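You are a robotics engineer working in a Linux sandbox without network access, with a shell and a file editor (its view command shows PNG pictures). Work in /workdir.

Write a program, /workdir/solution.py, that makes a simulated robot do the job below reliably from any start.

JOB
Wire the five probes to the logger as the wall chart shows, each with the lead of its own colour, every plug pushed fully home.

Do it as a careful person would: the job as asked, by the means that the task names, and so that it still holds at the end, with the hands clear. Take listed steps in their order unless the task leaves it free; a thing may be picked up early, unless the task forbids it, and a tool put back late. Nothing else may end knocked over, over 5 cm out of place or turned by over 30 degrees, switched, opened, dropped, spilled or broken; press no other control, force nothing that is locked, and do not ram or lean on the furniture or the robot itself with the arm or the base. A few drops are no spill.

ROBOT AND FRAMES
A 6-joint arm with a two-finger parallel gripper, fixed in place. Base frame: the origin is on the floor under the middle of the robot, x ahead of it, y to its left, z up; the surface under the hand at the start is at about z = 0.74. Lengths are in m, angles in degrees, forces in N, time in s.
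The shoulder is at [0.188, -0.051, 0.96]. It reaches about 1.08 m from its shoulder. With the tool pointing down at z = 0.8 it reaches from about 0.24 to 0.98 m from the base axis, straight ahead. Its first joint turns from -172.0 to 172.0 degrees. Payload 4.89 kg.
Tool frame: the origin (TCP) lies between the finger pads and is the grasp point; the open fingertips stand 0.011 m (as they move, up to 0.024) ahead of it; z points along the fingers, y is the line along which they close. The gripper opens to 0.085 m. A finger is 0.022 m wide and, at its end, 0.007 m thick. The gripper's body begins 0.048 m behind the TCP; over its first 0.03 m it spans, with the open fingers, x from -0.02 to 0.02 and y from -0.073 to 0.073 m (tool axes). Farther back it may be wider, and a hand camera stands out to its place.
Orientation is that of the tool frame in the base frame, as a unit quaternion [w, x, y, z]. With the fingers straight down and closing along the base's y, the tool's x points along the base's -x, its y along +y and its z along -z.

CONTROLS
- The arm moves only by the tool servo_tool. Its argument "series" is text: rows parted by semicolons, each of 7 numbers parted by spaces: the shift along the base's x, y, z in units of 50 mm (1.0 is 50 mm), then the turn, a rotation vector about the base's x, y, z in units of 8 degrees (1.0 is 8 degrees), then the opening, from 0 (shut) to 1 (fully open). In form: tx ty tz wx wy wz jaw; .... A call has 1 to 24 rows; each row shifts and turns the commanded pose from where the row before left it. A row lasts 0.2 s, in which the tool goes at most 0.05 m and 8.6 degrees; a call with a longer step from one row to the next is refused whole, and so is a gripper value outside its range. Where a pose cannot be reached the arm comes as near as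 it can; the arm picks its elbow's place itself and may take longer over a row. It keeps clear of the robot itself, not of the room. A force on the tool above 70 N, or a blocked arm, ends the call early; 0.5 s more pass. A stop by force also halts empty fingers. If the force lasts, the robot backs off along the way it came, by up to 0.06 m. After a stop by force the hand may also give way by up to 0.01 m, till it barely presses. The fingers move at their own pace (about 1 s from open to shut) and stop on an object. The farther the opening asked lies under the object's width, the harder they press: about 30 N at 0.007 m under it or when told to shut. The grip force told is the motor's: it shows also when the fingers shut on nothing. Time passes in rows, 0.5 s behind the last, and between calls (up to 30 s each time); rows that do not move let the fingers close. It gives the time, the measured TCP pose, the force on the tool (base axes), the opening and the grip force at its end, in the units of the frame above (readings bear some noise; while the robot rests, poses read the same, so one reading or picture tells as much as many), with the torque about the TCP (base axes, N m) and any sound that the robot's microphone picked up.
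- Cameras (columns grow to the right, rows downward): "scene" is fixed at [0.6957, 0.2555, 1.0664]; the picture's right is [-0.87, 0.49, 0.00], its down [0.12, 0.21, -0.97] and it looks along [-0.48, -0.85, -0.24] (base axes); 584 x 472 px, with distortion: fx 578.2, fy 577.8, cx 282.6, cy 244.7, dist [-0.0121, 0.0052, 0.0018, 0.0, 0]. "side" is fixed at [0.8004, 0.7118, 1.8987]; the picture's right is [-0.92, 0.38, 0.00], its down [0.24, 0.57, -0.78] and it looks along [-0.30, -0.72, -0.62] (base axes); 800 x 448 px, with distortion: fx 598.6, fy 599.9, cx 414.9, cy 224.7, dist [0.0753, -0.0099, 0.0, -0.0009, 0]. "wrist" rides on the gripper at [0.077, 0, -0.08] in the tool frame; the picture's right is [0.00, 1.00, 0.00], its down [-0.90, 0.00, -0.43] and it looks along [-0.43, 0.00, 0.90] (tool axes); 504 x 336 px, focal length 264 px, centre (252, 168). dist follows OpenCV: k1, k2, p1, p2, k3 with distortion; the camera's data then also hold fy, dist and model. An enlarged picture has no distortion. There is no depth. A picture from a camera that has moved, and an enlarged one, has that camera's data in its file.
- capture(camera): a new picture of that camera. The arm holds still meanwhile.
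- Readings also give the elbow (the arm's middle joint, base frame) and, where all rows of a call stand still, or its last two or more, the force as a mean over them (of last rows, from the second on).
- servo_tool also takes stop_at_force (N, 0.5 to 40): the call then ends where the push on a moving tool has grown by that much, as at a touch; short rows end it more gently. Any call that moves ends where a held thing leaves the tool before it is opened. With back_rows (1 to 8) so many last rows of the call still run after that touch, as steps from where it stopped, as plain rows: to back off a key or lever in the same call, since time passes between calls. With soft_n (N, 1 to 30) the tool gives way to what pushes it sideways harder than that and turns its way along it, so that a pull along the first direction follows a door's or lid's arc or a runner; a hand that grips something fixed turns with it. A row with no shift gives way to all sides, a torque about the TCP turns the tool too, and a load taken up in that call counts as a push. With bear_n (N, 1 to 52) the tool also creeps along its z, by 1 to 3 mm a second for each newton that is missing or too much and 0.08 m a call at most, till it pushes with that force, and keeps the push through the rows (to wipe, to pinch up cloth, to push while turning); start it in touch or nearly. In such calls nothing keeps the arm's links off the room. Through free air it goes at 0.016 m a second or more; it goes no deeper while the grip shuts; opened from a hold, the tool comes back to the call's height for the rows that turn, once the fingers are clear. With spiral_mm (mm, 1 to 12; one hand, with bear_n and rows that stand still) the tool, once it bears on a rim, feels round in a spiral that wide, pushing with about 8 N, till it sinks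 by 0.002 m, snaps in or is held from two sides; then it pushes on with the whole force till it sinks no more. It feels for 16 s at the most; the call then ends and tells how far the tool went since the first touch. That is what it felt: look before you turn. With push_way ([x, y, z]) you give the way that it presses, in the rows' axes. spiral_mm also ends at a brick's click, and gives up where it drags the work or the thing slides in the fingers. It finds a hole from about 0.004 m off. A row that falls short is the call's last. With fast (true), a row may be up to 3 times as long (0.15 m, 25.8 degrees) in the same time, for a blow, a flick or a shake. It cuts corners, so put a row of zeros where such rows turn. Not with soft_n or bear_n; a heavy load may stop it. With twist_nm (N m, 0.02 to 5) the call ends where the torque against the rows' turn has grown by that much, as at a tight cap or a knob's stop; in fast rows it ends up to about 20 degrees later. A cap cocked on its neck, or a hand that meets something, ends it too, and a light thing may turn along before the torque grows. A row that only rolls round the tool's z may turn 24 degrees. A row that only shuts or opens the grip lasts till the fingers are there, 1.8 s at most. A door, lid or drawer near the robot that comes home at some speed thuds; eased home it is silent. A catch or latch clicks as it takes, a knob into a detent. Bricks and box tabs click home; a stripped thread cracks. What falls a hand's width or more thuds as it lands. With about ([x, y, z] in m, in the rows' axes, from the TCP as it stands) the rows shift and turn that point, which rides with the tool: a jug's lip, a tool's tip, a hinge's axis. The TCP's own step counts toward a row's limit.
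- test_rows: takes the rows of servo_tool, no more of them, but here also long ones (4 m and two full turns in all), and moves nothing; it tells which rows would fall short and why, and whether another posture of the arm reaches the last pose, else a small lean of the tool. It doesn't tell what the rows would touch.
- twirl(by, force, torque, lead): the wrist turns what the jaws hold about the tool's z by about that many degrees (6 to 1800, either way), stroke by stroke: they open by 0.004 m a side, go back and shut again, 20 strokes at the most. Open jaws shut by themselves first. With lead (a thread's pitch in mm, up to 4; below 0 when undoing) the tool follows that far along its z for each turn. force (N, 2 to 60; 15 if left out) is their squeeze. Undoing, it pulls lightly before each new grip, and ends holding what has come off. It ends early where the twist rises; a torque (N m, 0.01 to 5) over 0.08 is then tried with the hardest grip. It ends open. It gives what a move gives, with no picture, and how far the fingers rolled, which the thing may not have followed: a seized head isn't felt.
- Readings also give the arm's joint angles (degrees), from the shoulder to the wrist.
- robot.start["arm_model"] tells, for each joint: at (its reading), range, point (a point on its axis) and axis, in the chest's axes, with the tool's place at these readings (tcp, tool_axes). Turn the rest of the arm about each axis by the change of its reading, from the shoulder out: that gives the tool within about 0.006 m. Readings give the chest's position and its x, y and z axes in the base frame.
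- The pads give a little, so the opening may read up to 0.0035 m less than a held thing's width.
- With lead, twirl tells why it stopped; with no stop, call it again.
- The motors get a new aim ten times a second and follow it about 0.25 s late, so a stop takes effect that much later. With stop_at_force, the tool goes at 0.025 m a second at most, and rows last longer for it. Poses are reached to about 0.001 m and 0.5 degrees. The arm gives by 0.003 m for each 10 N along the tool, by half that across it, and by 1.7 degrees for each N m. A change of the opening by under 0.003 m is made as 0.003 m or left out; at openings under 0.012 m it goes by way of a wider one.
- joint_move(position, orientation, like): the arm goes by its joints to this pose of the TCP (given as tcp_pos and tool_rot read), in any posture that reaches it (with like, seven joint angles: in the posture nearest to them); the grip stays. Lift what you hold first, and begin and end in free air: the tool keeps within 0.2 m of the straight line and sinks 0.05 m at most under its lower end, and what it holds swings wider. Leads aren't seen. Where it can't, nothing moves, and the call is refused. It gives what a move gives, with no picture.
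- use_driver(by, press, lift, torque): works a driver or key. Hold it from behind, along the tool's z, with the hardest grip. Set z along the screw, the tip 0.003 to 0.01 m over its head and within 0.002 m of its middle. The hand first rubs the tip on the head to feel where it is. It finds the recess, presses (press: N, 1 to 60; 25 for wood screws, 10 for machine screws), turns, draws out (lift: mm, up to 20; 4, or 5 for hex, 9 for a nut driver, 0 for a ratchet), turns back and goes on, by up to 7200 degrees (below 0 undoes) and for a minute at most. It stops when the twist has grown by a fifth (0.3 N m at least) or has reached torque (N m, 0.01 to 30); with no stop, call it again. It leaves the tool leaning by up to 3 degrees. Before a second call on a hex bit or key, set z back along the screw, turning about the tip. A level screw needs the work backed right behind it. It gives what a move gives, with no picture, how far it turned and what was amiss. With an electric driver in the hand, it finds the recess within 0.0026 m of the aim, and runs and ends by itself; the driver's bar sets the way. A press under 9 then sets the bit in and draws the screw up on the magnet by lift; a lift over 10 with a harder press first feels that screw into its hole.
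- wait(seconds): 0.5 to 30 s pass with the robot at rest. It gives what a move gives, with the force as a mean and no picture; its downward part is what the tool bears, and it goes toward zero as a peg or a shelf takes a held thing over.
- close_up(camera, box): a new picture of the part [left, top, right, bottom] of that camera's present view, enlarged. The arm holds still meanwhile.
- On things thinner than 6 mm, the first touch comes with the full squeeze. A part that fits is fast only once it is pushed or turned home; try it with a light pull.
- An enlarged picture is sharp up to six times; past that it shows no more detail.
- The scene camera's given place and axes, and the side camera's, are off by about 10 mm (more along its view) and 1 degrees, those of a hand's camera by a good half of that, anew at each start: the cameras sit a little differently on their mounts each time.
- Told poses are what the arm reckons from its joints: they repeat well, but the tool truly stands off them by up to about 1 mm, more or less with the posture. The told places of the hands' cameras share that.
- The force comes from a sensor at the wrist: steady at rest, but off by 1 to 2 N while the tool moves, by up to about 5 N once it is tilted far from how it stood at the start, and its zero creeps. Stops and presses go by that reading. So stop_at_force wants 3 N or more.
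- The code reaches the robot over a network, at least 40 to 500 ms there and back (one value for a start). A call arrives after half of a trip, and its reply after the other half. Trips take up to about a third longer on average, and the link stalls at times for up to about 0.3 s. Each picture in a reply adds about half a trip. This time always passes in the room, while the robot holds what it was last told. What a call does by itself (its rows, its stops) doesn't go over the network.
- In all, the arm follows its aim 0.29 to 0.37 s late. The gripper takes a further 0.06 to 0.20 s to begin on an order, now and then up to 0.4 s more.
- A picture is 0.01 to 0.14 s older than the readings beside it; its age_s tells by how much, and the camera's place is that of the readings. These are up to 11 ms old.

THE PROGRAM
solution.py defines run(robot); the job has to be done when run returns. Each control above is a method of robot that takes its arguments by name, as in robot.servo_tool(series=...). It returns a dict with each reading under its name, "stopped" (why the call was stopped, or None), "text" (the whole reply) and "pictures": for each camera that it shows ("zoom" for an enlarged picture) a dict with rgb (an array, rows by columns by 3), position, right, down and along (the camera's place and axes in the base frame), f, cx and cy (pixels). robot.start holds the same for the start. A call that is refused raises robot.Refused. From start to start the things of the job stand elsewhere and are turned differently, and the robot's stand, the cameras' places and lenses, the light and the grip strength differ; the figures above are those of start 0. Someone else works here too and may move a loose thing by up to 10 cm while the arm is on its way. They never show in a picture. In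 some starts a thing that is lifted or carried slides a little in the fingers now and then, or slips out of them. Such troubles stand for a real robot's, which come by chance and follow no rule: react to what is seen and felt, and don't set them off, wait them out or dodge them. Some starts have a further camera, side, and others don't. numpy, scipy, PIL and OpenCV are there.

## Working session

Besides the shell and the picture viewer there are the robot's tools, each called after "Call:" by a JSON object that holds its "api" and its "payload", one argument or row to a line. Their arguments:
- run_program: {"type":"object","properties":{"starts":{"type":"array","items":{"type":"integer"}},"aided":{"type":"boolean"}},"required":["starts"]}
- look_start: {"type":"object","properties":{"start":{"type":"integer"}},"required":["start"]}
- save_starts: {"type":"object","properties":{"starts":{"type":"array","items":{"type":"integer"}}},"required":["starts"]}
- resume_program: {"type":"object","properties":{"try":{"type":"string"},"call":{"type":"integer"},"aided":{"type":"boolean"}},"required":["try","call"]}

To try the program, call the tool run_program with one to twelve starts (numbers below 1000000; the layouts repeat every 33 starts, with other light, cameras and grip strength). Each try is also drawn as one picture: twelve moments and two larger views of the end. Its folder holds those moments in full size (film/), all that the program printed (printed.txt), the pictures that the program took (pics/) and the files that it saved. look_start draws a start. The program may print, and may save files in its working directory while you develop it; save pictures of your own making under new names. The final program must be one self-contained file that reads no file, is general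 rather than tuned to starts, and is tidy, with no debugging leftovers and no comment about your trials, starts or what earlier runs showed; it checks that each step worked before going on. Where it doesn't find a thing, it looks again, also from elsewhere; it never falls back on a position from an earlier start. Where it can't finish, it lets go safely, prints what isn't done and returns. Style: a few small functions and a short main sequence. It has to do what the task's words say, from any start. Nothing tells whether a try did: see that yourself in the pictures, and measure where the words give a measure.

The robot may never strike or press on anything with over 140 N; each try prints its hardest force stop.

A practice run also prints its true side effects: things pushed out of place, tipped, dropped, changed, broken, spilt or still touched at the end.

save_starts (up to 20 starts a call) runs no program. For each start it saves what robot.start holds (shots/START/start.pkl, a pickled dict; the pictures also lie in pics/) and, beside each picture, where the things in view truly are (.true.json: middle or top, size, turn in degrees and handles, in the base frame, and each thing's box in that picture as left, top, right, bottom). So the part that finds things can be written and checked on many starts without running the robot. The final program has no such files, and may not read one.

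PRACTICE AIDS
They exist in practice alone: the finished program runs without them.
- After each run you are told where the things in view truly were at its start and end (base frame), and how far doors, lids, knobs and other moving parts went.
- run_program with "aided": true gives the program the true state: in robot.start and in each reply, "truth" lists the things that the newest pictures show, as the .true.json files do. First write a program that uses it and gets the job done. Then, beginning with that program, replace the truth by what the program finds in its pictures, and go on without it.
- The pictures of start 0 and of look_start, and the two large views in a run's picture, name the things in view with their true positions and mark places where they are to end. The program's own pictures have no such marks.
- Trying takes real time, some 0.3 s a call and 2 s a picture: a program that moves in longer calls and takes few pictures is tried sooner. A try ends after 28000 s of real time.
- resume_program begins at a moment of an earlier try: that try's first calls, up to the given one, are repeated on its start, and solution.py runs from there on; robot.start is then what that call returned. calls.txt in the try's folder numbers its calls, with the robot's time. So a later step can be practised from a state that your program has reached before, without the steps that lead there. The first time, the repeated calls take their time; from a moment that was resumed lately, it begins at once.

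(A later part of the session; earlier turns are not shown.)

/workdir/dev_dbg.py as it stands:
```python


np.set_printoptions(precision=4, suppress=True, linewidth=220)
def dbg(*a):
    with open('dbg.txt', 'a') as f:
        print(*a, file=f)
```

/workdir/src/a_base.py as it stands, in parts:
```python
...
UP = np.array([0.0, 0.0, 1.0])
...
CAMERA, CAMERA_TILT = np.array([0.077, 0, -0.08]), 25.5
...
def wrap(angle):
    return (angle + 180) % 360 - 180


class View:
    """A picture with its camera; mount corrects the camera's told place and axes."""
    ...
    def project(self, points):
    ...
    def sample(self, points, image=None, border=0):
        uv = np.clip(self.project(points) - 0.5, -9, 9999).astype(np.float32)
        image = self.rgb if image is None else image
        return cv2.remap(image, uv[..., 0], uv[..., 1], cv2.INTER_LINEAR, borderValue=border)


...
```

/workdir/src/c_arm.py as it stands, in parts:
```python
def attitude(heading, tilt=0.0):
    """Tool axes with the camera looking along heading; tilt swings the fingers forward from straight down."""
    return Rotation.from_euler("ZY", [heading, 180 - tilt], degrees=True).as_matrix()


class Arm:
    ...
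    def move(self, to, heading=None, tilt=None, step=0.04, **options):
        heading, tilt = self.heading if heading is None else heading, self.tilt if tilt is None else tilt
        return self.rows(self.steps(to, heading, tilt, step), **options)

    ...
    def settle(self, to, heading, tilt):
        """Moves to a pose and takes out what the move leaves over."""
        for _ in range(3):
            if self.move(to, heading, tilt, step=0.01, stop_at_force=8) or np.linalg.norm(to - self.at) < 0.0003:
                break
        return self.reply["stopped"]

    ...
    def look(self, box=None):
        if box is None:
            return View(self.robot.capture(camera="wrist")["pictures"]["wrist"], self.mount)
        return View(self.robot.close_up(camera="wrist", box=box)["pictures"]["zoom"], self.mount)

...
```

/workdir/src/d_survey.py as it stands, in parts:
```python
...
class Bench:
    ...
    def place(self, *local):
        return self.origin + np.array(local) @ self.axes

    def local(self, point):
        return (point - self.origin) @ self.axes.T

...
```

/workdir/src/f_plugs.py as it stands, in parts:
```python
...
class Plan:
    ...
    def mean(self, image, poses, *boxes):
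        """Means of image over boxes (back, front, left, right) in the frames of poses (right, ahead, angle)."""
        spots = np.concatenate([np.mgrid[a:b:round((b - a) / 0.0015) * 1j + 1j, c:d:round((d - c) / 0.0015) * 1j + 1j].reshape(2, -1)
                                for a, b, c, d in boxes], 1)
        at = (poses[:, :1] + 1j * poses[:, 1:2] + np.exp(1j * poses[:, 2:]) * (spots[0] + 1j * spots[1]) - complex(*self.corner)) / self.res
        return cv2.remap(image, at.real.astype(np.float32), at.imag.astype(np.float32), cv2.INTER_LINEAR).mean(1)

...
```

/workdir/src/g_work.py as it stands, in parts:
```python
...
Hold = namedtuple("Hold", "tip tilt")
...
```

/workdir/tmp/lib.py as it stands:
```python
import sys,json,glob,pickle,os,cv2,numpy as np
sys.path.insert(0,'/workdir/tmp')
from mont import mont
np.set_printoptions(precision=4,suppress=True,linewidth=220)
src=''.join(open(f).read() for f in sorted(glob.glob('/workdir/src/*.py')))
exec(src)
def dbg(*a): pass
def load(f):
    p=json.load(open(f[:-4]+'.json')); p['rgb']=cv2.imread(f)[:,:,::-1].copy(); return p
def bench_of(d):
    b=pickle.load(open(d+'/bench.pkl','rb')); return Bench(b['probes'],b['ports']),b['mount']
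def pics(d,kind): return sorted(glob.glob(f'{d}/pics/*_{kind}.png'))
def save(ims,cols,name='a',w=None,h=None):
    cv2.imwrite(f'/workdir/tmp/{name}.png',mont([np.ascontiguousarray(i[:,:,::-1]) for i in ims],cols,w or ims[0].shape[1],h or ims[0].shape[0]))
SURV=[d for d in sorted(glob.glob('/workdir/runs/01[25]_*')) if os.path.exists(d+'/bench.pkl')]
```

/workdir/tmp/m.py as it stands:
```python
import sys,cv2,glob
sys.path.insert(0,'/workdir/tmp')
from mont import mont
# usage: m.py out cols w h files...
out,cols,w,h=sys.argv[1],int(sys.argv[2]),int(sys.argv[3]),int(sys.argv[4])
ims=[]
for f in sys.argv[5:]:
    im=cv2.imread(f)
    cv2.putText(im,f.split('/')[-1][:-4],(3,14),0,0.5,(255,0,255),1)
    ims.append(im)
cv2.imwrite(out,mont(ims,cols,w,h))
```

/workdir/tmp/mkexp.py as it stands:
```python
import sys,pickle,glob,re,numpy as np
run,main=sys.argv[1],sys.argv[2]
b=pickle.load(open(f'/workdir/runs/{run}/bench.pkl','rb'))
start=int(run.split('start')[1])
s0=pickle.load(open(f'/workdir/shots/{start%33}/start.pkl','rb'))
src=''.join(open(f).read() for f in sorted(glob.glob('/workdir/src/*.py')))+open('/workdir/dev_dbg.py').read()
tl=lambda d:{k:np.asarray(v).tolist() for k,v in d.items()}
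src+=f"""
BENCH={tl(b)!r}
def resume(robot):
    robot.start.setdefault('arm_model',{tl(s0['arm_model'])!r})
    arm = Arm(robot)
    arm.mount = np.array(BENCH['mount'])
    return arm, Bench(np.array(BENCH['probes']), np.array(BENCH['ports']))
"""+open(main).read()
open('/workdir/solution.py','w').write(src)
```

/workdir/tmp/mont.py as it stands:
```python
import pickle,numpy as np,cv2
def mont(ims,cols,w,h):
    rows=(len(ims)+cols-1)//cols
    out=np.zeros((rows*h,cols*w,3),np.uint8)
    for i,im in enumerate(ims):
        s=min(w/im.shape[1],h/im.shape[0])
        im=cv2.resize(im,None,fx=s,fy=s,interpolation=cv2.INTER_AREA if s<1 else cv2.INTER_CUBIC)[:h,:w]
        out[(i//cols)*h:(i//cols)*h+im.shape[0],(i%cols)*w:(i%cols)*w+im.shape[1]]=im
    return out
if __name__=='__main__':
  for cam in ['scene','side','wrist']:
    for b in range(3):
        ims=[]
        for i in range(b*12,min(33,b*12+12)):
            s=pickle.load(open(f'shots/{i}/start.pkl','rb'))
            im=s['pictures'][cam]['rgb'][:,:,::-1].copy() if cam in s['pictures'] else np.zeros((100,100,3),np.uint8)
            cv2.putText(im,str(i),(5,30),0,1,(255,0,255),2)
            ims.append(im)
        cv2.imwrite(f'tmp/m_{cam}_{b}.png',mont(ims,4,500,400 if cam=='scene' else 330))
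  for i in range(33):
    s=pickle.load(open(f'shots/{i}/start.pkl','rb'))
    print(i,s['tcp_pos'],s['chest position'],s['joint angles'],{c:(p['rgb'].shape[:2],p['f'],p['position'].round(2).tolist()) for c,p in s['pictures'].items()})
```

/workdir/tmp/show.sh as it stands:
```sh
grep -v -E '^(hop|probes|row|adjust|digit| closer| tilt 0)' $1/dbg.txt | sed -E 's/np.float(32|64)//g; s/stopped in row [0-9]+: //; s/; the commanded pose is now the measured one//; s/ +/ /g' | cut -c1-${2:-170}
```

View /workdir/tmp/a.png

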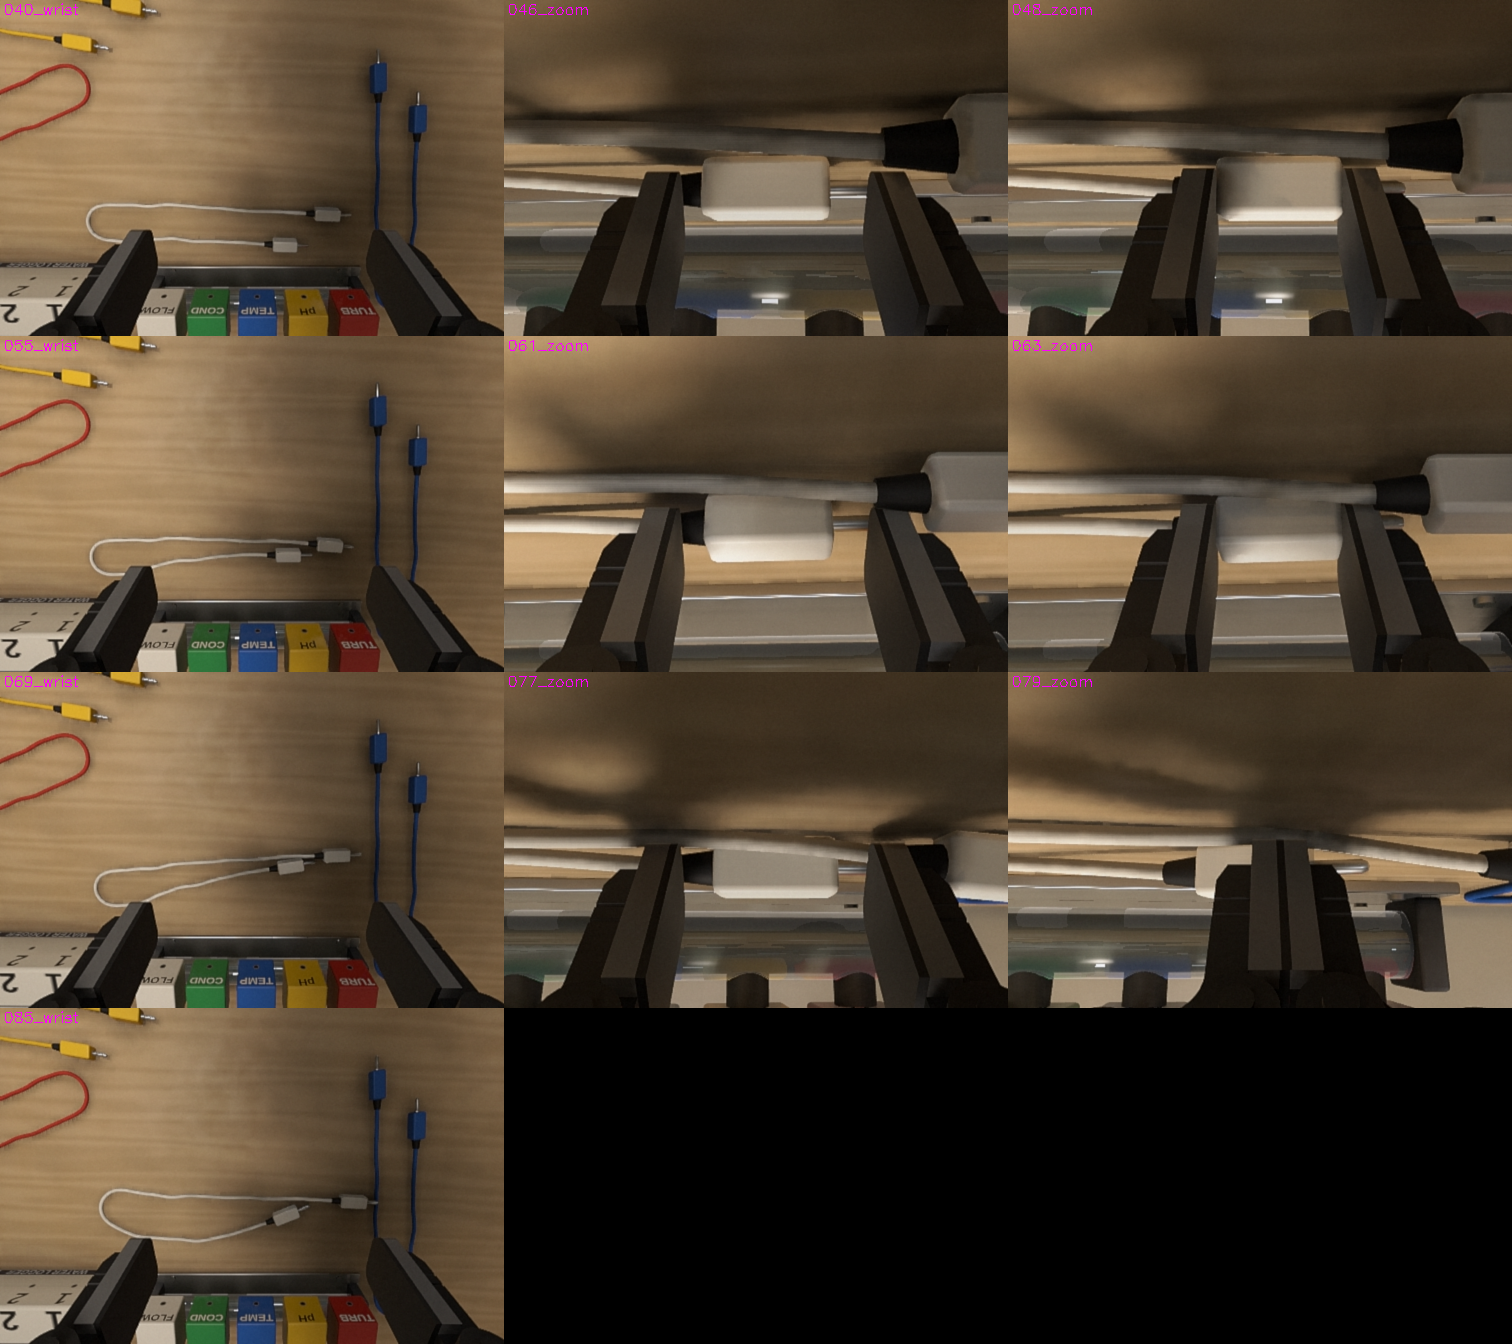

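```bash
cd /workdir && sed -n 44,55p runs/018_start7/calls.txt | tr '\n' ';'; cat > tmp/e1.py <<'E'

def run(robot):
    arm, bench = resume(robot)
    arm.jaw=0
    def shot(tag):
        r=robot.close_up(camera='side', box=BOX)
        print(tag, [(t['name'], bench.local(np.array(t['centre'])).round(3).tolist()) for t in r.get('truth',[]) if 'yellow' in t['name']] if isinstance(r.get('truth'),list) else r.get('truth'))
    v=View(robot.capture(camera='side')['pictures']['side'])
    c=v.project(bench.place(0.15,-0.2,0))
    BOX=[int(c[0]-150),int(c[1]-100),int(c[0]+150),int(c[1]+100)]
    shot('start')
    above=bench.place(-0.046,-0.072,0.11)
    lifted=arm.at+0.04*UP
    arm.move(lifted,step=0.02,stop_at_force=8); shot('lift')
    a=np.append((0.85 * lifted + 0.15 * above)[:2], above[2]); h=arm.heading
    arm.move(a,step=0.02,stop_at_force=8); shot('up')
    for k in range(1,6):
        arm.move(a+(above-a)*k/5, h+wrap(bench.heading-h)*k/5,step=0.02,stop_at_force=8); shot(k)
    arm.move(arm.at-0.03*UP+0.03*bench.ahead,step=0.02,stop_at_force=8); shot('down')
E
python3 tmp/mkexp.py 018_start7 tmp/e1.py && python3 -c "import solution"
```

```text
44 56.9 s capture;45 57.7 s test_rows;46 61.5 s servo_tool;47 61.6 s capture;48 63.2 s servo_tool;49 64.7 s servo_tool;50 66.1 s servo_tool;51 66.2 s close_up;52 68.5 s servo_tool;53 71.6 s servo_tool;54 81.8 s servo_tool;55 84.2 s servo_tool;
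```

Call:
{"api": "resume_program", "payload": {
  "try": "018_start7",
  "call": 50,
  "aided": true
}}

```text
start 7: the program ran to its end; ended at 89 s after 18 calls; force stops 0; side effects: yellow lead b is still touched; picture: runs/022_start7/film.png
truly, at the start (base frame, m): red lead middle [0.425, -0.426, 0.743]; red plug middle [0.495, -0.578, 0.746], turned -80.0 degrees; red plug middle [0.443, -0.548, 0.746], turned -69.0 degrees; yellow lead middle [0.311, -0.432, 0.743]; yellow plug middle [0.32, -0.265, 0.746], turned 61.0 degrees; yellow plug middle [0.352, -0.316, 0.746], turned 100.0 degrees; blue lead middle [0.545, 0.013, 0.743]; blue plug middle [0.383, -0.024, 0.746], turned -173.0 degrees; blue plug middle [0.423, 0.021, 0.746], turned 160.0 degrees; green lead middle [0.553, -0.651, 0.743]; green plug middle [0.403, -0.713, 0.746], turned -145.0 degrees; green plug middle [0.427, -0.657, 0.746], turned -175.0 degrees; white lead middle [0.543, -0.23, 0.743]; white plug middle [0.531, -0.064, 0.746], turned 105.0 degrees; white plug middle [0.569, -0.11, 0.746], turned 70.0 degrees
truly, at the end (base frame, m): red lead middle [0.425, -0.426, 0.743]; red plug middle [0.495, -0.578, 0.746], turned -82.0 degrees; red plug middle [0.443, -0.548, 0.746], turned -66.0 degrees; yellow lead middle [0.343, -0.17, 0.719]; yellow plug middle [0.257, -0.201, 0.519], turned -43.0 degrees; yellow plug middle [0.554, -0.099, 0.798], turned -1.0 degrees; blue lead middle [0.545, 0.013, 0.743]; blue plug middle [0.383, -0.024, 0.746], turned -173.0 degrees; blue plug middle [0.423, 0.021, 0.746], turned 160.0 degrees; green lead middle [0.553, -0.651, 0.743]; green plug middle [0.403, -0.713, 0.746], turned -145.0 degrees; green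 plug middle [0.427, -0.657, 0.746], turned -175.0 degrees; white lead middle [0.543, -0.23, 0.743]; white plug middle [0.531, -0.064, 0.746], turned 97.0 degrees; white plug middle [0.569, -0.11, 0.746], turned 71.0 degrees
start [('yellow lead', [0.288, -0.283, 0.003]), ('yellow plug', [0.121, -0.274, 0.006]), ('yellow plug', [0.172, -0.242, 0.007])]
lift [('yellow lead', [0.286, -0.283, 0.012]), ('yellow plug', [0.121, -0.274, 0.006]), ('yellow plug', [0.172, -0.243, 0.046])]
up [('yellow lead', [0.266, -0.244, 0.024]), ('yellow plug', [0.121, -0.274, 0.006]), ('yellow plug', [0.139, -0.217, 0.088])]
1 [('yellow lead', [0.241, -0.226, 0.025]), ('yellow plug', [0.121, -0.274, 0.006]), ('yellow plug', [0.103, -0.187, 0.088])]
2 [('yellow lead', [0.212, -0.211, 0.026]), ('yellow plug', [0.12, -0.275, 0.006]), ('yellow plug', [0.065, -0.157, 0.088])]
3 [('yellow lead', [0.179, -0.196, 0.026]), ('yellow plug', [0.12, -0.275, 0.006]), ('yellow plug', [0.028, -0.128, 0.088])]
4 [('yellow lead', [0.135, -0.163, 0.025]), ('yellow plug', [0.111, -0.291, 0.006]), ('yellow plug', [-0.009, -0.099, 0.089])]
5 [('yellow lead', [0.033, -0.263, -0.013]), ('yellow plug', [0.076, -0.346, -0.226]), ('yellow plug', [-0.046, -0.069, 0.088])]
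down [('yellow lead', [0.026, -0.251, -0.021]), ('yellow plug', [0.057, -0.337, -0.221]), ('yellow plug', [-0.046, -0.04, 0.058])]
```

```bash
cd /workdir && d=$(ls -d runs/* | tail -1); python3 tmp/m.py tmp/a.png 3 504 336 $(ls $d/pics/*zoom.png | tail -9)
```

```text
(no output)
```

View /workdir/tmp/a.png

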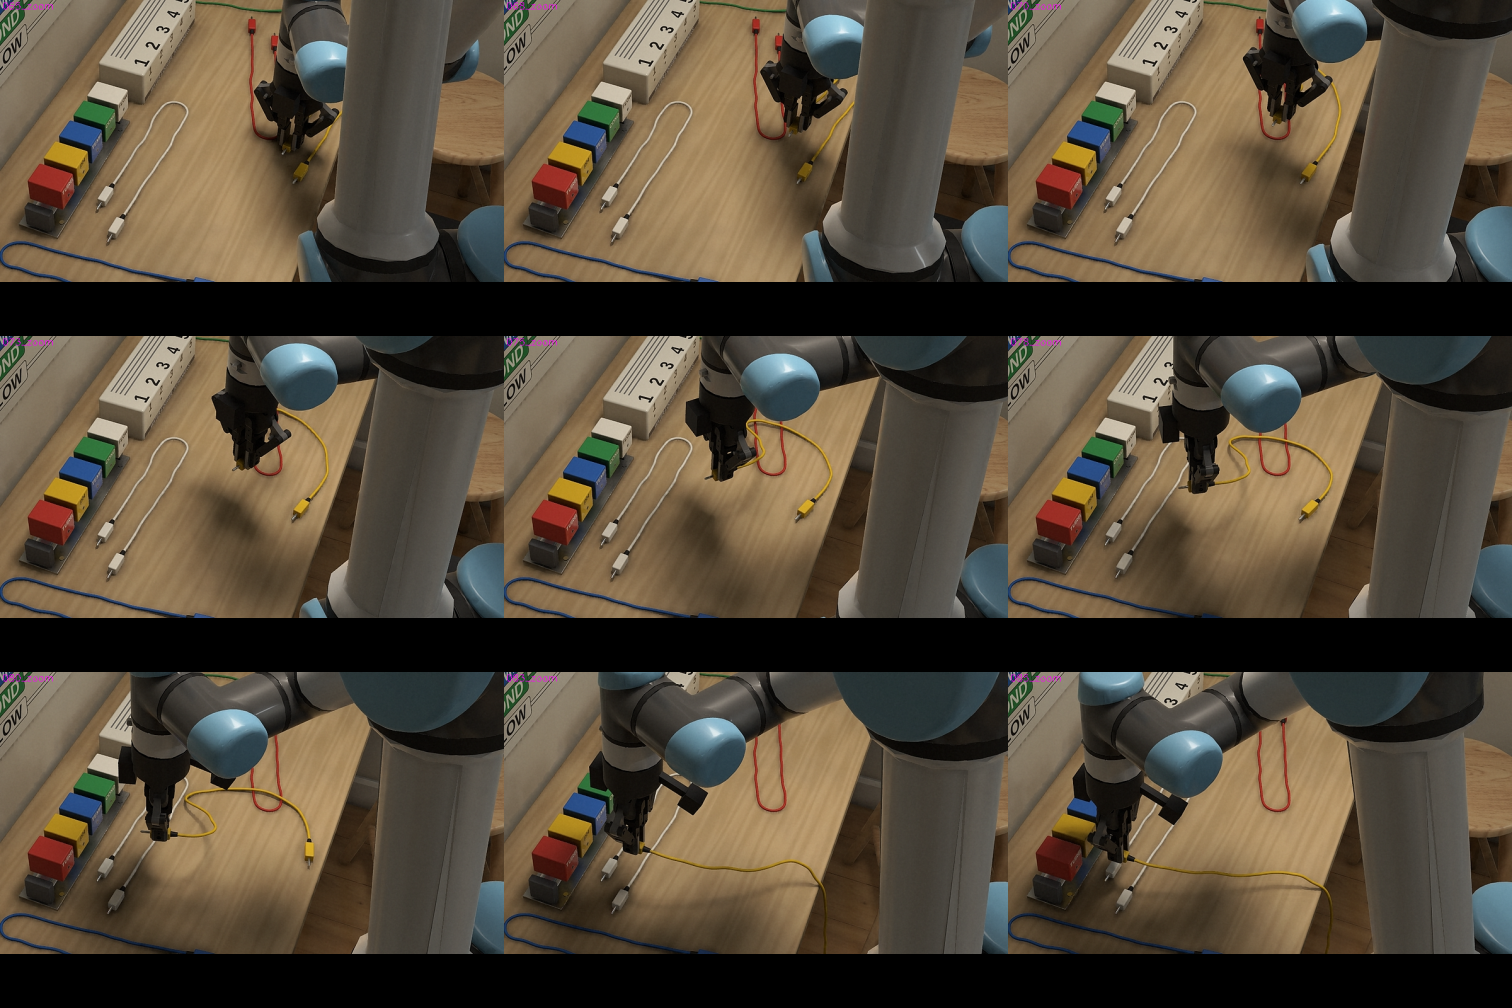

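```bash
cd /workdir && cat > tmp/t12.py <<'E'
from lib import *
def toolview(f,mount):
    p=load(f); s,c=np.sin(np.radians(25.5)),np.cos(np.radians(25.5))
    return View(dict(p,position=CAMERA,right=[0,1,0],down=[-c,0,-s],along=[-s,0,c]),mount)
def inhand(d):
    return [f for f in pics(d,'zoom') if json.load(open(f[:-4]+'.json'))['cy']==0 and 690<json.load(open(f[:-4]+'.json'))['f']<720]
if __name__=='__main__':
    for i in (0,7,13,21):
        s=pickle.load(open(f'/workdir/shots/{i}/start.pkl','rb')); p=s['pictures']['wrist']; w,x,y,z=s['tool_rot']; A=Rotation.from_quat([x,y,z,w]).as_matrix()
        print(A.T@(p['position']-s['tcp_pos']),A.T@p['along'],p['f'])
    ims=[]
    for d in ['018_start13','018_start0','018_start21','018_start7']:
        d='/workdir/runs/'+d; b,m=bench_of(d); fs=inhand(d); print(d,len(fs),m)
        for f in fs[1::3][:8]:
            v=toolview(f,m); im=cv2.resize(np.clip(v.rgb*1.5,0,255).astype(np.uint8),None,fx=2,fy=2,interpolation=cv2.INTER_CUBIC)
            for u,y,w in [(14,0,6.5),(-14,5,-6.5),(-14,0,4.2),(-24,0,2),(28,0,0),(-13,6.5,5),(-13,-6.5,5),(12,6.5,5),(12,-6.5,5)]:
                q=v.project(np.array([-0.002-u/1000,y/1000,0.0215-w/1000]))*2
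                cv2.circle(im,(int(q[0]),int(q[1])),2,(255,0,255),-1)
            c=int(v.project(np.array([0,0,0.02]))[0]*2)
            ims.append(im[20:620,c-115:c+115])
    save(ims[::2],8)
E
python3 tmp/t12.py
```

```text
[ 0.0775 -0.0001 -0.0794] [-0.4294  0.0007  0.9031] 263.5
[ 0.0777  0.0002 -0.0795] [-0.4313  0.0004  0.9021] 263.5
[ 0.0766 -0.0003 -0.0798] [-0.4301 -0.0004  0.9027] 263.5
[ 0.0766  0.0002 -0.0793] [-0.4305  0.0019  0.9026] 263.5
/workdir/runs/018_start13 30 [ 0.0009 -0.0028  0.0078 -0.0013 -0.0108 -0.0017]
/workdir/runs/018_start0 18 [-0.0005 -0.0012 -0.0123  0.0018  0.0187  0.0032]
/workdir/runs/018_start21 18 [ 0.0002 -0.0045 -0.0091  0.0002 -0.0042 -0.0045]
/workdir/runs/018_start7 21 [-0.0026 -0.0001  0.0094  0.0041 -0.0079  0.003 ]
```

View /workdir/tmp/a.png

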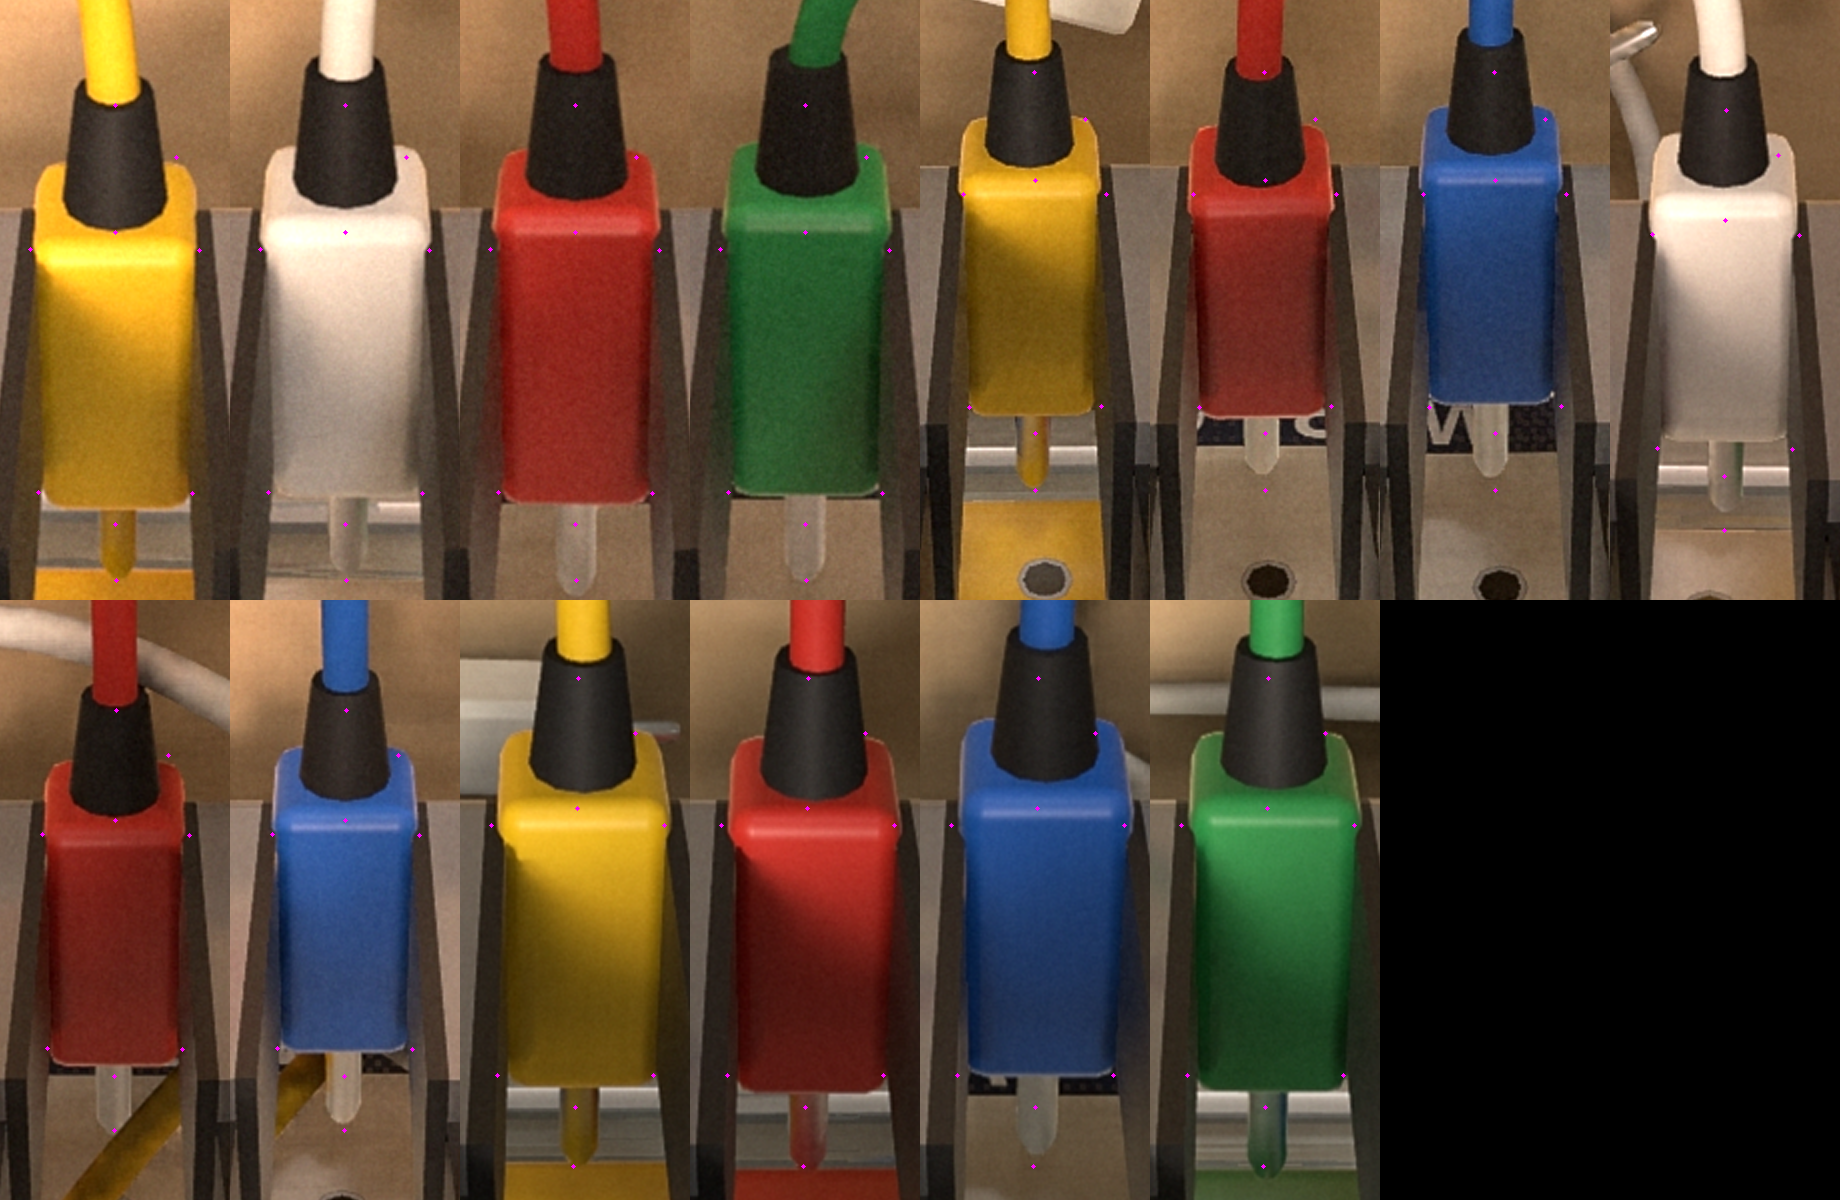

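```bash
cd /workdir && cat > tmp/t13.py <<'E'
from t12 import *
import re,time
def outline(front=12.3,bottom=-13.3,base=4.05,end=-24.5,side=6.45,r0=3.9,r1=3.0):
    arc=np.radians([-50,-25,0,25,50])
    rows=[(front,y,5.5,1,0,0) for y in (-4,-3,-2,2,3,4)]
    rows+=[(bottom,y,-6,1,0,0) for y in (-4.7,-4.2,4.2,4.7)]
    rows+=[(-14,base*np.sin(a),base*np.cos(a),0,np.sin(a),1.5*np.cos(a)) for a in arc]
    rows+=[(end,2*np.sin(a),2*np.cos(a),1,0,0) for a in arc[1:4]]
    rows+=[(-13,s*side,w,0,1,0) for s in (-1,1) for w in (-3,-1,1,3)]
    rows+=[(u,s*np.interp(u,[-24,-14],[r1,r0]),0,0,1,0) for s in (-1,1) for u in (-22,-20,-18,-16)]
    return np.array(rows)/1000
GR=[slice(0,6),slice(6,10),slice(10,15),slice(15,18),slice(18,26),slice(26,34)]
def contrast(v,L,E,poses,d):
    u,y,w=np.moveaxis(E[:,None,:3]+np.array([[-d],[d]])*E[:,None,3:],-1,0)
    x,yy,z,p=poses.T[...,None]
    u,y,w=u.ravel(),y.ravel(),w.ravel()
    pts=np.stack([x-u*np.cos(p)+w*np.sin(p),yy+y,z-w*np.cos(p)-u*np.sin(p)],-1)
    s=v.sample(pts,L)
    return np.linalg.norm(s[:,::2]-s[:,1::2],axis=-1)
def fit(v,E):
    L=np.log(v.rgb.astype(np.float32)+12)
    off=np.mgrid[-0.008:0.008:33j,0:0:1j,-0.005:0.007:13j,-0.4:0.4:21j].reshape(4,-1).T
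    pose=np.array([-0.002,0,0.0215,0])
    for blur,d,sc in ((2.5,0.6,1),(1.5,0.35,0.6),(1,0.25,0.35),(0.8,0.2,0.2),(0.8,0.2,0.1)):
        c=np.sqrt(contrast(v,cv2.GaussianBlur(L,(0,0),blur),E,pose+off,d)).mean(1)
        pose=(pose+off)[c.argmax()]
        off=np.mgrid[-0.002:0.002:17j,-0.0008:0.0008:5j,-0.002:0.002:11j,-0.1:0.1:9j].reshape(4,-1).T*sc
    return pose,c.max()
if __name__=='__main__':
  E=outline()
  allp=[];offs=[]
  for d in ['018_start13','018_start0','018_start21','018_start7']:
    d='/workdir/runs/'+d; b,m=bench_of(d); fs=inhand(d)
    holds=[[float(x) for x in re.search(r'array\(\[(.*?)\]',l).group(1).split(',')] for l in open(d+'/dbg.txt') if 'Hold' in l]
    for k,h in enumerate(holds):
        out=[]
        for f in fs[3*k:3*k+3]:
            t=time.time(); v=toolview(f,m); p,c=fit(v,E); out.append(np.append((p-[h[0]+.028,0,h[2],0])*[1000,1000,1000,57.3],c))
        allp.append(out[0])
        v=toolview(fs[3*k],m); L=cv2.GaussianBlur(np.log(v.rgb.astype(np.float32)+12),(0,0),.8); row=[]
        y0=out[0][1]/1000
        for g in GR:
            sh=np.arange(-2.5,2.5,.05); sc=[]
            for s in sh:
                e=E[g].copy(); sg=np.sign(e[:,1:2]) if g.start>=18 else 1; e[:,:3]+=s*e[:,3:]*sg*(0.3 if g.start>=18 else 1)
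                sc.append(contrast(v,L,e,np.array([[h[0]+.028,y0,h[2],0]]),.2).mean())
            row.append(sh[np.argmax(sc)]*(0.3 if g.start>=18 else 1))
        offs.append(row)
        print(d[-2:],k,*[o.round(1) for o in out], np.round(row,1))
  print(np.median(allp,0),np.std(allp,0),np.median(offs,0),time.time()-t)
E
python3 tmp/t13.py
```

```text
13 0 [ 0.9  0.  -1.3  0.9  0.8] [ 1.   0.  -1.6  1.1  0.8] [ 0.8  0.   1.1 -6.   0.9] [ 0.6 -0.7 -0.2  0.3  0.   0.1]
13 1 [ 1.8  0.1 -1.5  2.1  0.9] [ 1.5  0.  -0.6  5.9  0.8] [ 2.   0.1 -1.7  6.9  0.9] [-0.1 -1.4 -1.1 -0.6  0.2  0.2]
13 2 [ 3.9  0.1 -3.3  2.3  0.9] [ 3.1  0.  -4.9  4.9  0.9] [ 3.9  0.  -3.2  2.4  0.9] [-0.3 -2.2 -2.1 -1.7  0.3  0.3]
13 3 [ 3.8  0.1 -3.2  1.4  0.9] [ 3.6  0.  -3.   1.9  1. ] [ 3.8  0.1 -3.2  1.8  0.9] [-0.4 -2.1 -1.9 -1.4  0.3  0.3]
13 4 [ 2.5  0.  -2.   1.7  0.8] [ 2.7  0.1 -2.   7.5  0.7] [ 2.6  0.1 -2.3  8.9  0.8] [-0.3 -1.3 -1.4 -1.   0.2  0.2]
13 5 [ 2.7  0.1 -2.9 -3.7  0.8] [ 2.6  0.1 -2.8 -1.7  0.9] [ 2.3  0.1 -2.3 -1.7  0.8] [-0.2 -1.2 -0.3  0.3  0.3  0.2]
13 6 [ 2.4  0.1 -2.7 -0.4  0.7] [ 2.1  0.1 -1.5  5.2  0.7] [ 2.3  0.1 -2.2  6.7  0.8] [ 0.4 -0.7 -1.  -0.7  0.2  0.1]
13 7 [ 3.2  0.1 -2.5 -0.9  0.7] [ 2.8  0.2 -1.8  2.6  0.8] [ 3.   0.1 -2.4  3.1  0.7] [-0.7 -1.7 -2.  -1.6  0.3  0.3]
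13 8 [ 3.6  0.1 -3.2 -0.9  0.8] [ 4.4  0.2 -2.5  6.4  0.7] [ 3.5  0.1 -1.8  8.6  0.8] [-0.5 -1.7 -2.  -1.6  0.3  0.3]
13 9 [ 3.   0.2 -2.6 -0.5  0.8] [ 2.8  0.  -2.4  2.8  0.8] [ 2.6  0.  -6.9 11.5  0.8] [-0.3 -1.5 -1.7 -1.3  0.3  0.3]
t0 0 [ 1.1 -0.4 -1.3  2.6  0.8] [ 1.4 -0.5 -1.6  2.3  0.8] [ 1.8 -0.5 -2.5  3.3  0.8] [ 0.3 -0.9 -0.9 -0.4  0.1  0.1]
t0 1 [ 1.6 -0.3 -1.5  1.9  0.8] [ 1.8 -0.5 -2.3  3.4  0.9] [ 2.4 -0.5 -2.4  0.9  0.8] [ 0.  -1.1 -1.1 -0.5  0.1  0.2]
t0 2 [ 2.5 -0.5 -3.9 -3.4  0.8] [ 2.6 -0.5 -4.  -3.5  0.8] [ 2.1 -0.5 -2.9 -4.1  0.8] [ 0.7 -0.1  0.7  1.6  0.2  0.1]
t0 3 [ 7.1 -1.  -6.3 28.9  0.7] [ 7.  -0.4 -6.1 28.6  0.7] [ 6.5 -0.1 -4.9 28.5  0.7] [-0.9 -2.2 -2.5 -1.9  0.7  0.6]
t0 4 [ 4.  -0.5 -2.3  2.9  0.8] [ 4.5 -0.4 -3.1  2.9  0.8] [ 4.9 -0.4 -8.2 19.1  0.8] [-1.7  0.7  0.6 -2.5  0.3  0.3]
t0 5 [ 1.4 -0.4 -0.7  1.4  0.7] [ 2.1 -0.4 -5.5 14.3  0.7] [ 2.3 -0.5 -7.9 13.6  0.7] [ 0.2 -1.  -1.3 -0.9  0.2  0.2]
21 0 [ 5.  -0.1 -3.8  1.9  0.9] [ 4.1 -0.2 -7.5 10.7  0.8] [ 5.1 -0.2 -3.9  2.   0.9] [-1.1  0.9 -2.5 -2.4  0.3  0.4]
21 1 [ 5.1 -0.1 -3.8  2.   0.9] [ 4.9 -0.2 -3.6  2.3  1. ] [ 4.4 -0.2 -2.4  1.4  0.9] [-1.2  1.  -2.5 -2.4  0.3  0.3]
21 2 [ 1.2 -0.2 -2.3  1.9  0.7] [ 1.7 -0.2 -3.2  3.2  0.8] [ 0.9 -0.2 -1.8  2.1  0.8] [ 1.2 -0.  -0.1  0.2  0.1  0.1]
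21 3 [ 3.6 -0.2 -3.3 -1.5  0.8] [ 3.6 -0.2 -3.4 -1.5  0.8] [ 3.6 -0.2 -3.3  2.   0.7] [-0.6 -1.9 -1.6 -1.3  0.3  0.3]
21 4 [ 3.9 -0.2 -3.8 -1.1  0.8] [ 3.8 -0.1 -3.7  3.2  0.8] [ 3.5 -0.2 -3.3  2.9  0.8] [-0.3 -2.  -1.9 -1.4  0.3  0.3]
21 5 [ 1.8 -0.1 -2.2  1.9  0.7] [ 3.3 -0.1 -3.8  0.4  0.8] [ 2.4 -0.2 -8.5 12.8  0.7] [ 0.5 -0.6 -0.8 -0.5  0.2 -0. ]
t7 0 [ 2.3  0.6 -2.4  2.1  0.8] [ 3.   0.3 -3.7 -0.9  0.9] [ 3.1  0.4 -4.   0.   0.8] [ 0.3 -1.3 -1.1 -0.8  0.2  0.3]
t7 1 [ 1.1  0.5 -2.8  2.5  0.8] [ 1.5  0.5 -3.2  2.   0.8] [ 1.1  0.5 -2.6  2.3  0.8] [2.  0.4 0.2 0.5 0.1 0.1]
t7 2 [ 2.2  0.4 -2.6  2.2  0.8] [ 3.4  0.4 -4.3 -2.3  0.8] [ 3.   0.4 -4.2 -1.2  0.7] [ 0.6 -0.9 -0.9 -0.6  0.3  0.2]
t7 3 [ 3.   0.5 -2.9  2.3  0.8] [ 6.  -0.3 -5.1 28.7  0.8] [ 3.5  0.5 -3.7  2.2  0.7] [ 0.2 -1.8 -1.5 -1.1  0.3  0.3]
t7 4 [ 3.   0.5 -2.6  1.9  0.8] [ 5.3  0.9 -4.3 29.2  0.8] [ 3.3  0.5 -2.7  1.1  0.8] [-0.3 -1.7 -1.7 -1.3  0.3  0.3]
t7 5 [ 6.5  1.2 -6.8 33.9  0.7] [ 2.6  0.5 -3.4  1.2  0.7] [ 2.2  0.5 -3.   1.6  0.7] [ 1.1 -0.7 -0.7 -0.4 -0.3  0.7]
t7 6 [ 2.6  0.4 -3.2 -0.5  0.7] [ 7.4  0.9 -6.7 22.9  0.7] [ 7.7  0.6 -7.7 32.2  0.7] [ 0.5 -0.8 -1.  -0.7  0.2  0.2]
[ 2.65    0.06   -2.7     1.9339  0.7931] [1.5056 0.4102 1.2777 7.9525 0.0649] [-0.05  -1.1   -1.1   -0.85   0.255  0.255] 0.3149583339691162
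```

```bash
cd /workdir && grep -n close_up runs/018_start13/calls.txt | sed -n 14,17p; sh tmp/show.sh runs/018_start13 130 | sed -n 2,16p; cat > tmp/e1.py <<'E'

def run(robot):
    arm, bench = resume(robot)
    arm.jaw=0
    hold=Hold(np.array([-0.030,0,0.0215]),0.0)
    axes = attitude(bench.heading, hold.tilt)
    tip=arm.at+axes@hold.tip
    s=min([*bench.probes,*bench.ports],key=lambda p:np.linalg.norm(p-tip))
    print(list(robot.capture(camera='wrist').keys()))
    for up,right,bear in ((3.5,0,12),(-3.5,0,12),(0,3,12),(-2.5,-2.5,32)):
        mouth = s + (up * UP + right * bench.right) / 1000 - axes @ hold.tip
        arm.settle(mouth - 0.004 * bench.ahead, bench.heading, hold.tilt)
        t=arm.reply['time_s']
        st=arm.rows([(np.zeros(3),np.zeros(3))]*3,bear_n=bear,spiral_mm=6,push_way=bench.ahead.tolist())
        print(up,right,round(arm.reply['time_s']-t,1),st,(bench.axes@(arm.at+axes@hold.tip-s)*1000).round(1),(bench.axes@arm.force).round(1),round(arm.tilt,1),arm.reply.get('heard'))
        print('   ',[l for l in arm.reply['text'].split('\n') if not l.split(':')[0] in arm.reply][:3])
        arm.look([189, 168, 315, 294])
        if bear<20: arm.move(arm.at-0.02*bench.ahead,step=0.004)
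E
python3 tmp/mkexp.py 018_start13 tmp/e1.py && python3 -c "import solution"
```

```text
40:40 46.0 s close_up
45:45 60.6 s close_up
51:51 68.2 s close_up
68:68 90.4 s close_up
SCAN 33.8 [('red', 0.334, -0.176, -99, 0.85, 0.01), ('red', 0.381, -0.137, -94, 0.77, 0.0), ('yellow', 0.079, -0.236, 120, 0.9, 0.
PICK yellow [ 0.1044 -0.1751 0.0065]
 down None [-0.0001 -0.0003 0. ] [0.1 0.6 0.3]
 width 0.0133 [0.3 0.4 0.5]
 to the yellow probe Hold(tip=array([-0.0301, -0. , 0.0216]), tilt=(0.3910787631879989))
 carry 48.4 None [ 0.0004 -0.0006 0.0001] [ 0.3 0.6 -0.3] 0.0133
 carry 51.2 None [-0.0002 0.0001 -0.0003] [ 0.2 -0.1 -0.7] 0.0133
 carry 58.1 None [ 0.0004 -0.0005 0.0004] [-0.5 -0.1 -0.7] 0.0133
 carry 60.5 None [ 0.0002 -0.0003 -0.0003] [ 0.1 0.3 -0.3] 0.0133
 try 0 0 [ 0.0003 -0.0049 0.0007] 0.0072 [-1.3407 -3.0418 -0.1 ] None
 push [-0.0004 0.0147 0.0009] [-0.564 -1.839 -0.5 ] snap the force on
SCAN 80.3 [('red', 0.328, -0.178, -91, 0.87, 0.07), ('red', 0.38, -0.138, -91, 0.78, 0.0), ('blue', -0.174, -0.145, 177, 0.8, 0.0)
PICK yellow [ 0.0803 -0.2395 0.0065]
 down None [ 0.0006 0.0001 -0.0005] [ 0.3 0. -0.3]
 width 0.0133 [ 0.2 0.3 -0.2]
```

Call:
{"api": "resume_program", "payload": {
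  "try": "018_start13",
  "call": 45
}}

```text
start 13: the program ran to its end; ended at 101 s after 22 calls; force stops 0; side effects: yellow lead b is still touched; picture: runs/023_start13/film.png
truly, at the start (base frame, m): red lead middle [0.174, -0.614, 0.746]; red plug middle [0.055, -0.731, 0.747], turned 41.0 degrees; red plug middle [0.064, -0.669, 0.747], turned 35.0 degrees; yellow lead middle [0.167, -0.61, 0.744]; yellow plug middle [0.202, -0.445, 0.746], turned 49.0 degrees; yellow plug middle [0.227, -0.506, 0.747], turned -106.0 degrees; blue lead middle [0.53, -0.407, 0.743]; blue plug middle [0.383, -0.325, 0.746], turned 141.0 degrees; blue plug middle [0.443, -0.331, 0.746], turned 110.0 degrees; green lead middle [0.108, -0.674, 0.744]; green plug middle [-0.06, -0.671, 0.746], turned -142.0 degrees; green plug middle [-0.006, -0.637, 0.746], turned -81.0 degrees; white lead middle [0.284, -0.536, 0.743]; white plug middle [0.353, -0.389, 0.746], turned 174.0 degrees; white plug middle [0.367, -0.439, 0.746], turned 47.0 degrees
truly, at the end (base frame, m): red lead middle [0.171, -0.607, 0.748]; red plug middle [0.056, -0.73, 0.746], turned 15.0 degrees; red plug middle [0.066, -0.664, 0.747], turned 43.0 degrees; yellow lead middle [0.246, -0.54, 0.761]; yellow plug middle [0.199, -0.444, 0.746], turned -54.0 degrees; yellow plug middle [0.448, -0.517, 0.802], turned 129.0 degrees; blue lead middle [0.53, -0.407, 0.743]; blue plug middle [0.383, -0.325, 0.746], turned 141.0 degrees; blue plug middle [0.443, -0.331, 0.746], turned 110.0 degrees; green lead middle [0.124, -0.643, 0.743]; green plug middle [-0.056, -0.672, 0.746], turned 171.0 degrees; green plug middle [0.029, -0.627, 0.746], turned -35.0 degrees; white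 lead middle [0.286, -0.534, 0.743]; white plug middle [0.354, -0.386, 0.746], turned 101.0 degrees; white plug middle [0.367, -0.439, 0.746], turned -77.0 degrees
['stopped', 'text', 'taken', 'pictures']
3.5 0 3.9 stopped in row 3: it sank and bears again, or is held from two sides; the commanded pose is now the measured one [-0.2  9.   1.5] [-0.2 -1.8  0.1] -1.8 None
    []
-3.5 0 6.7 stopped in row 3: it sank and bears again, or is held from two sides; the commanded pose is now the measured one [0.3 9.  1.5] [-0.2 -0.8 -0.9] -1.4 None
    []
0 3 5.9 stopped in row 3: it sank and bears again, or is held from two sides; the commanded pose is now the measured one [-0.1  9.   1.6] [ 0.  -1.1 -0.4] -1.8 None
    []
-2.5 -2.5 7.0 stopped in row 3: it sank and bears again, or is held from two sides; the commanded pose is now the measured one [-0.3 16.   2. ] [ 1.1 -2.5 -0.5] -5.0 snap
    []
```

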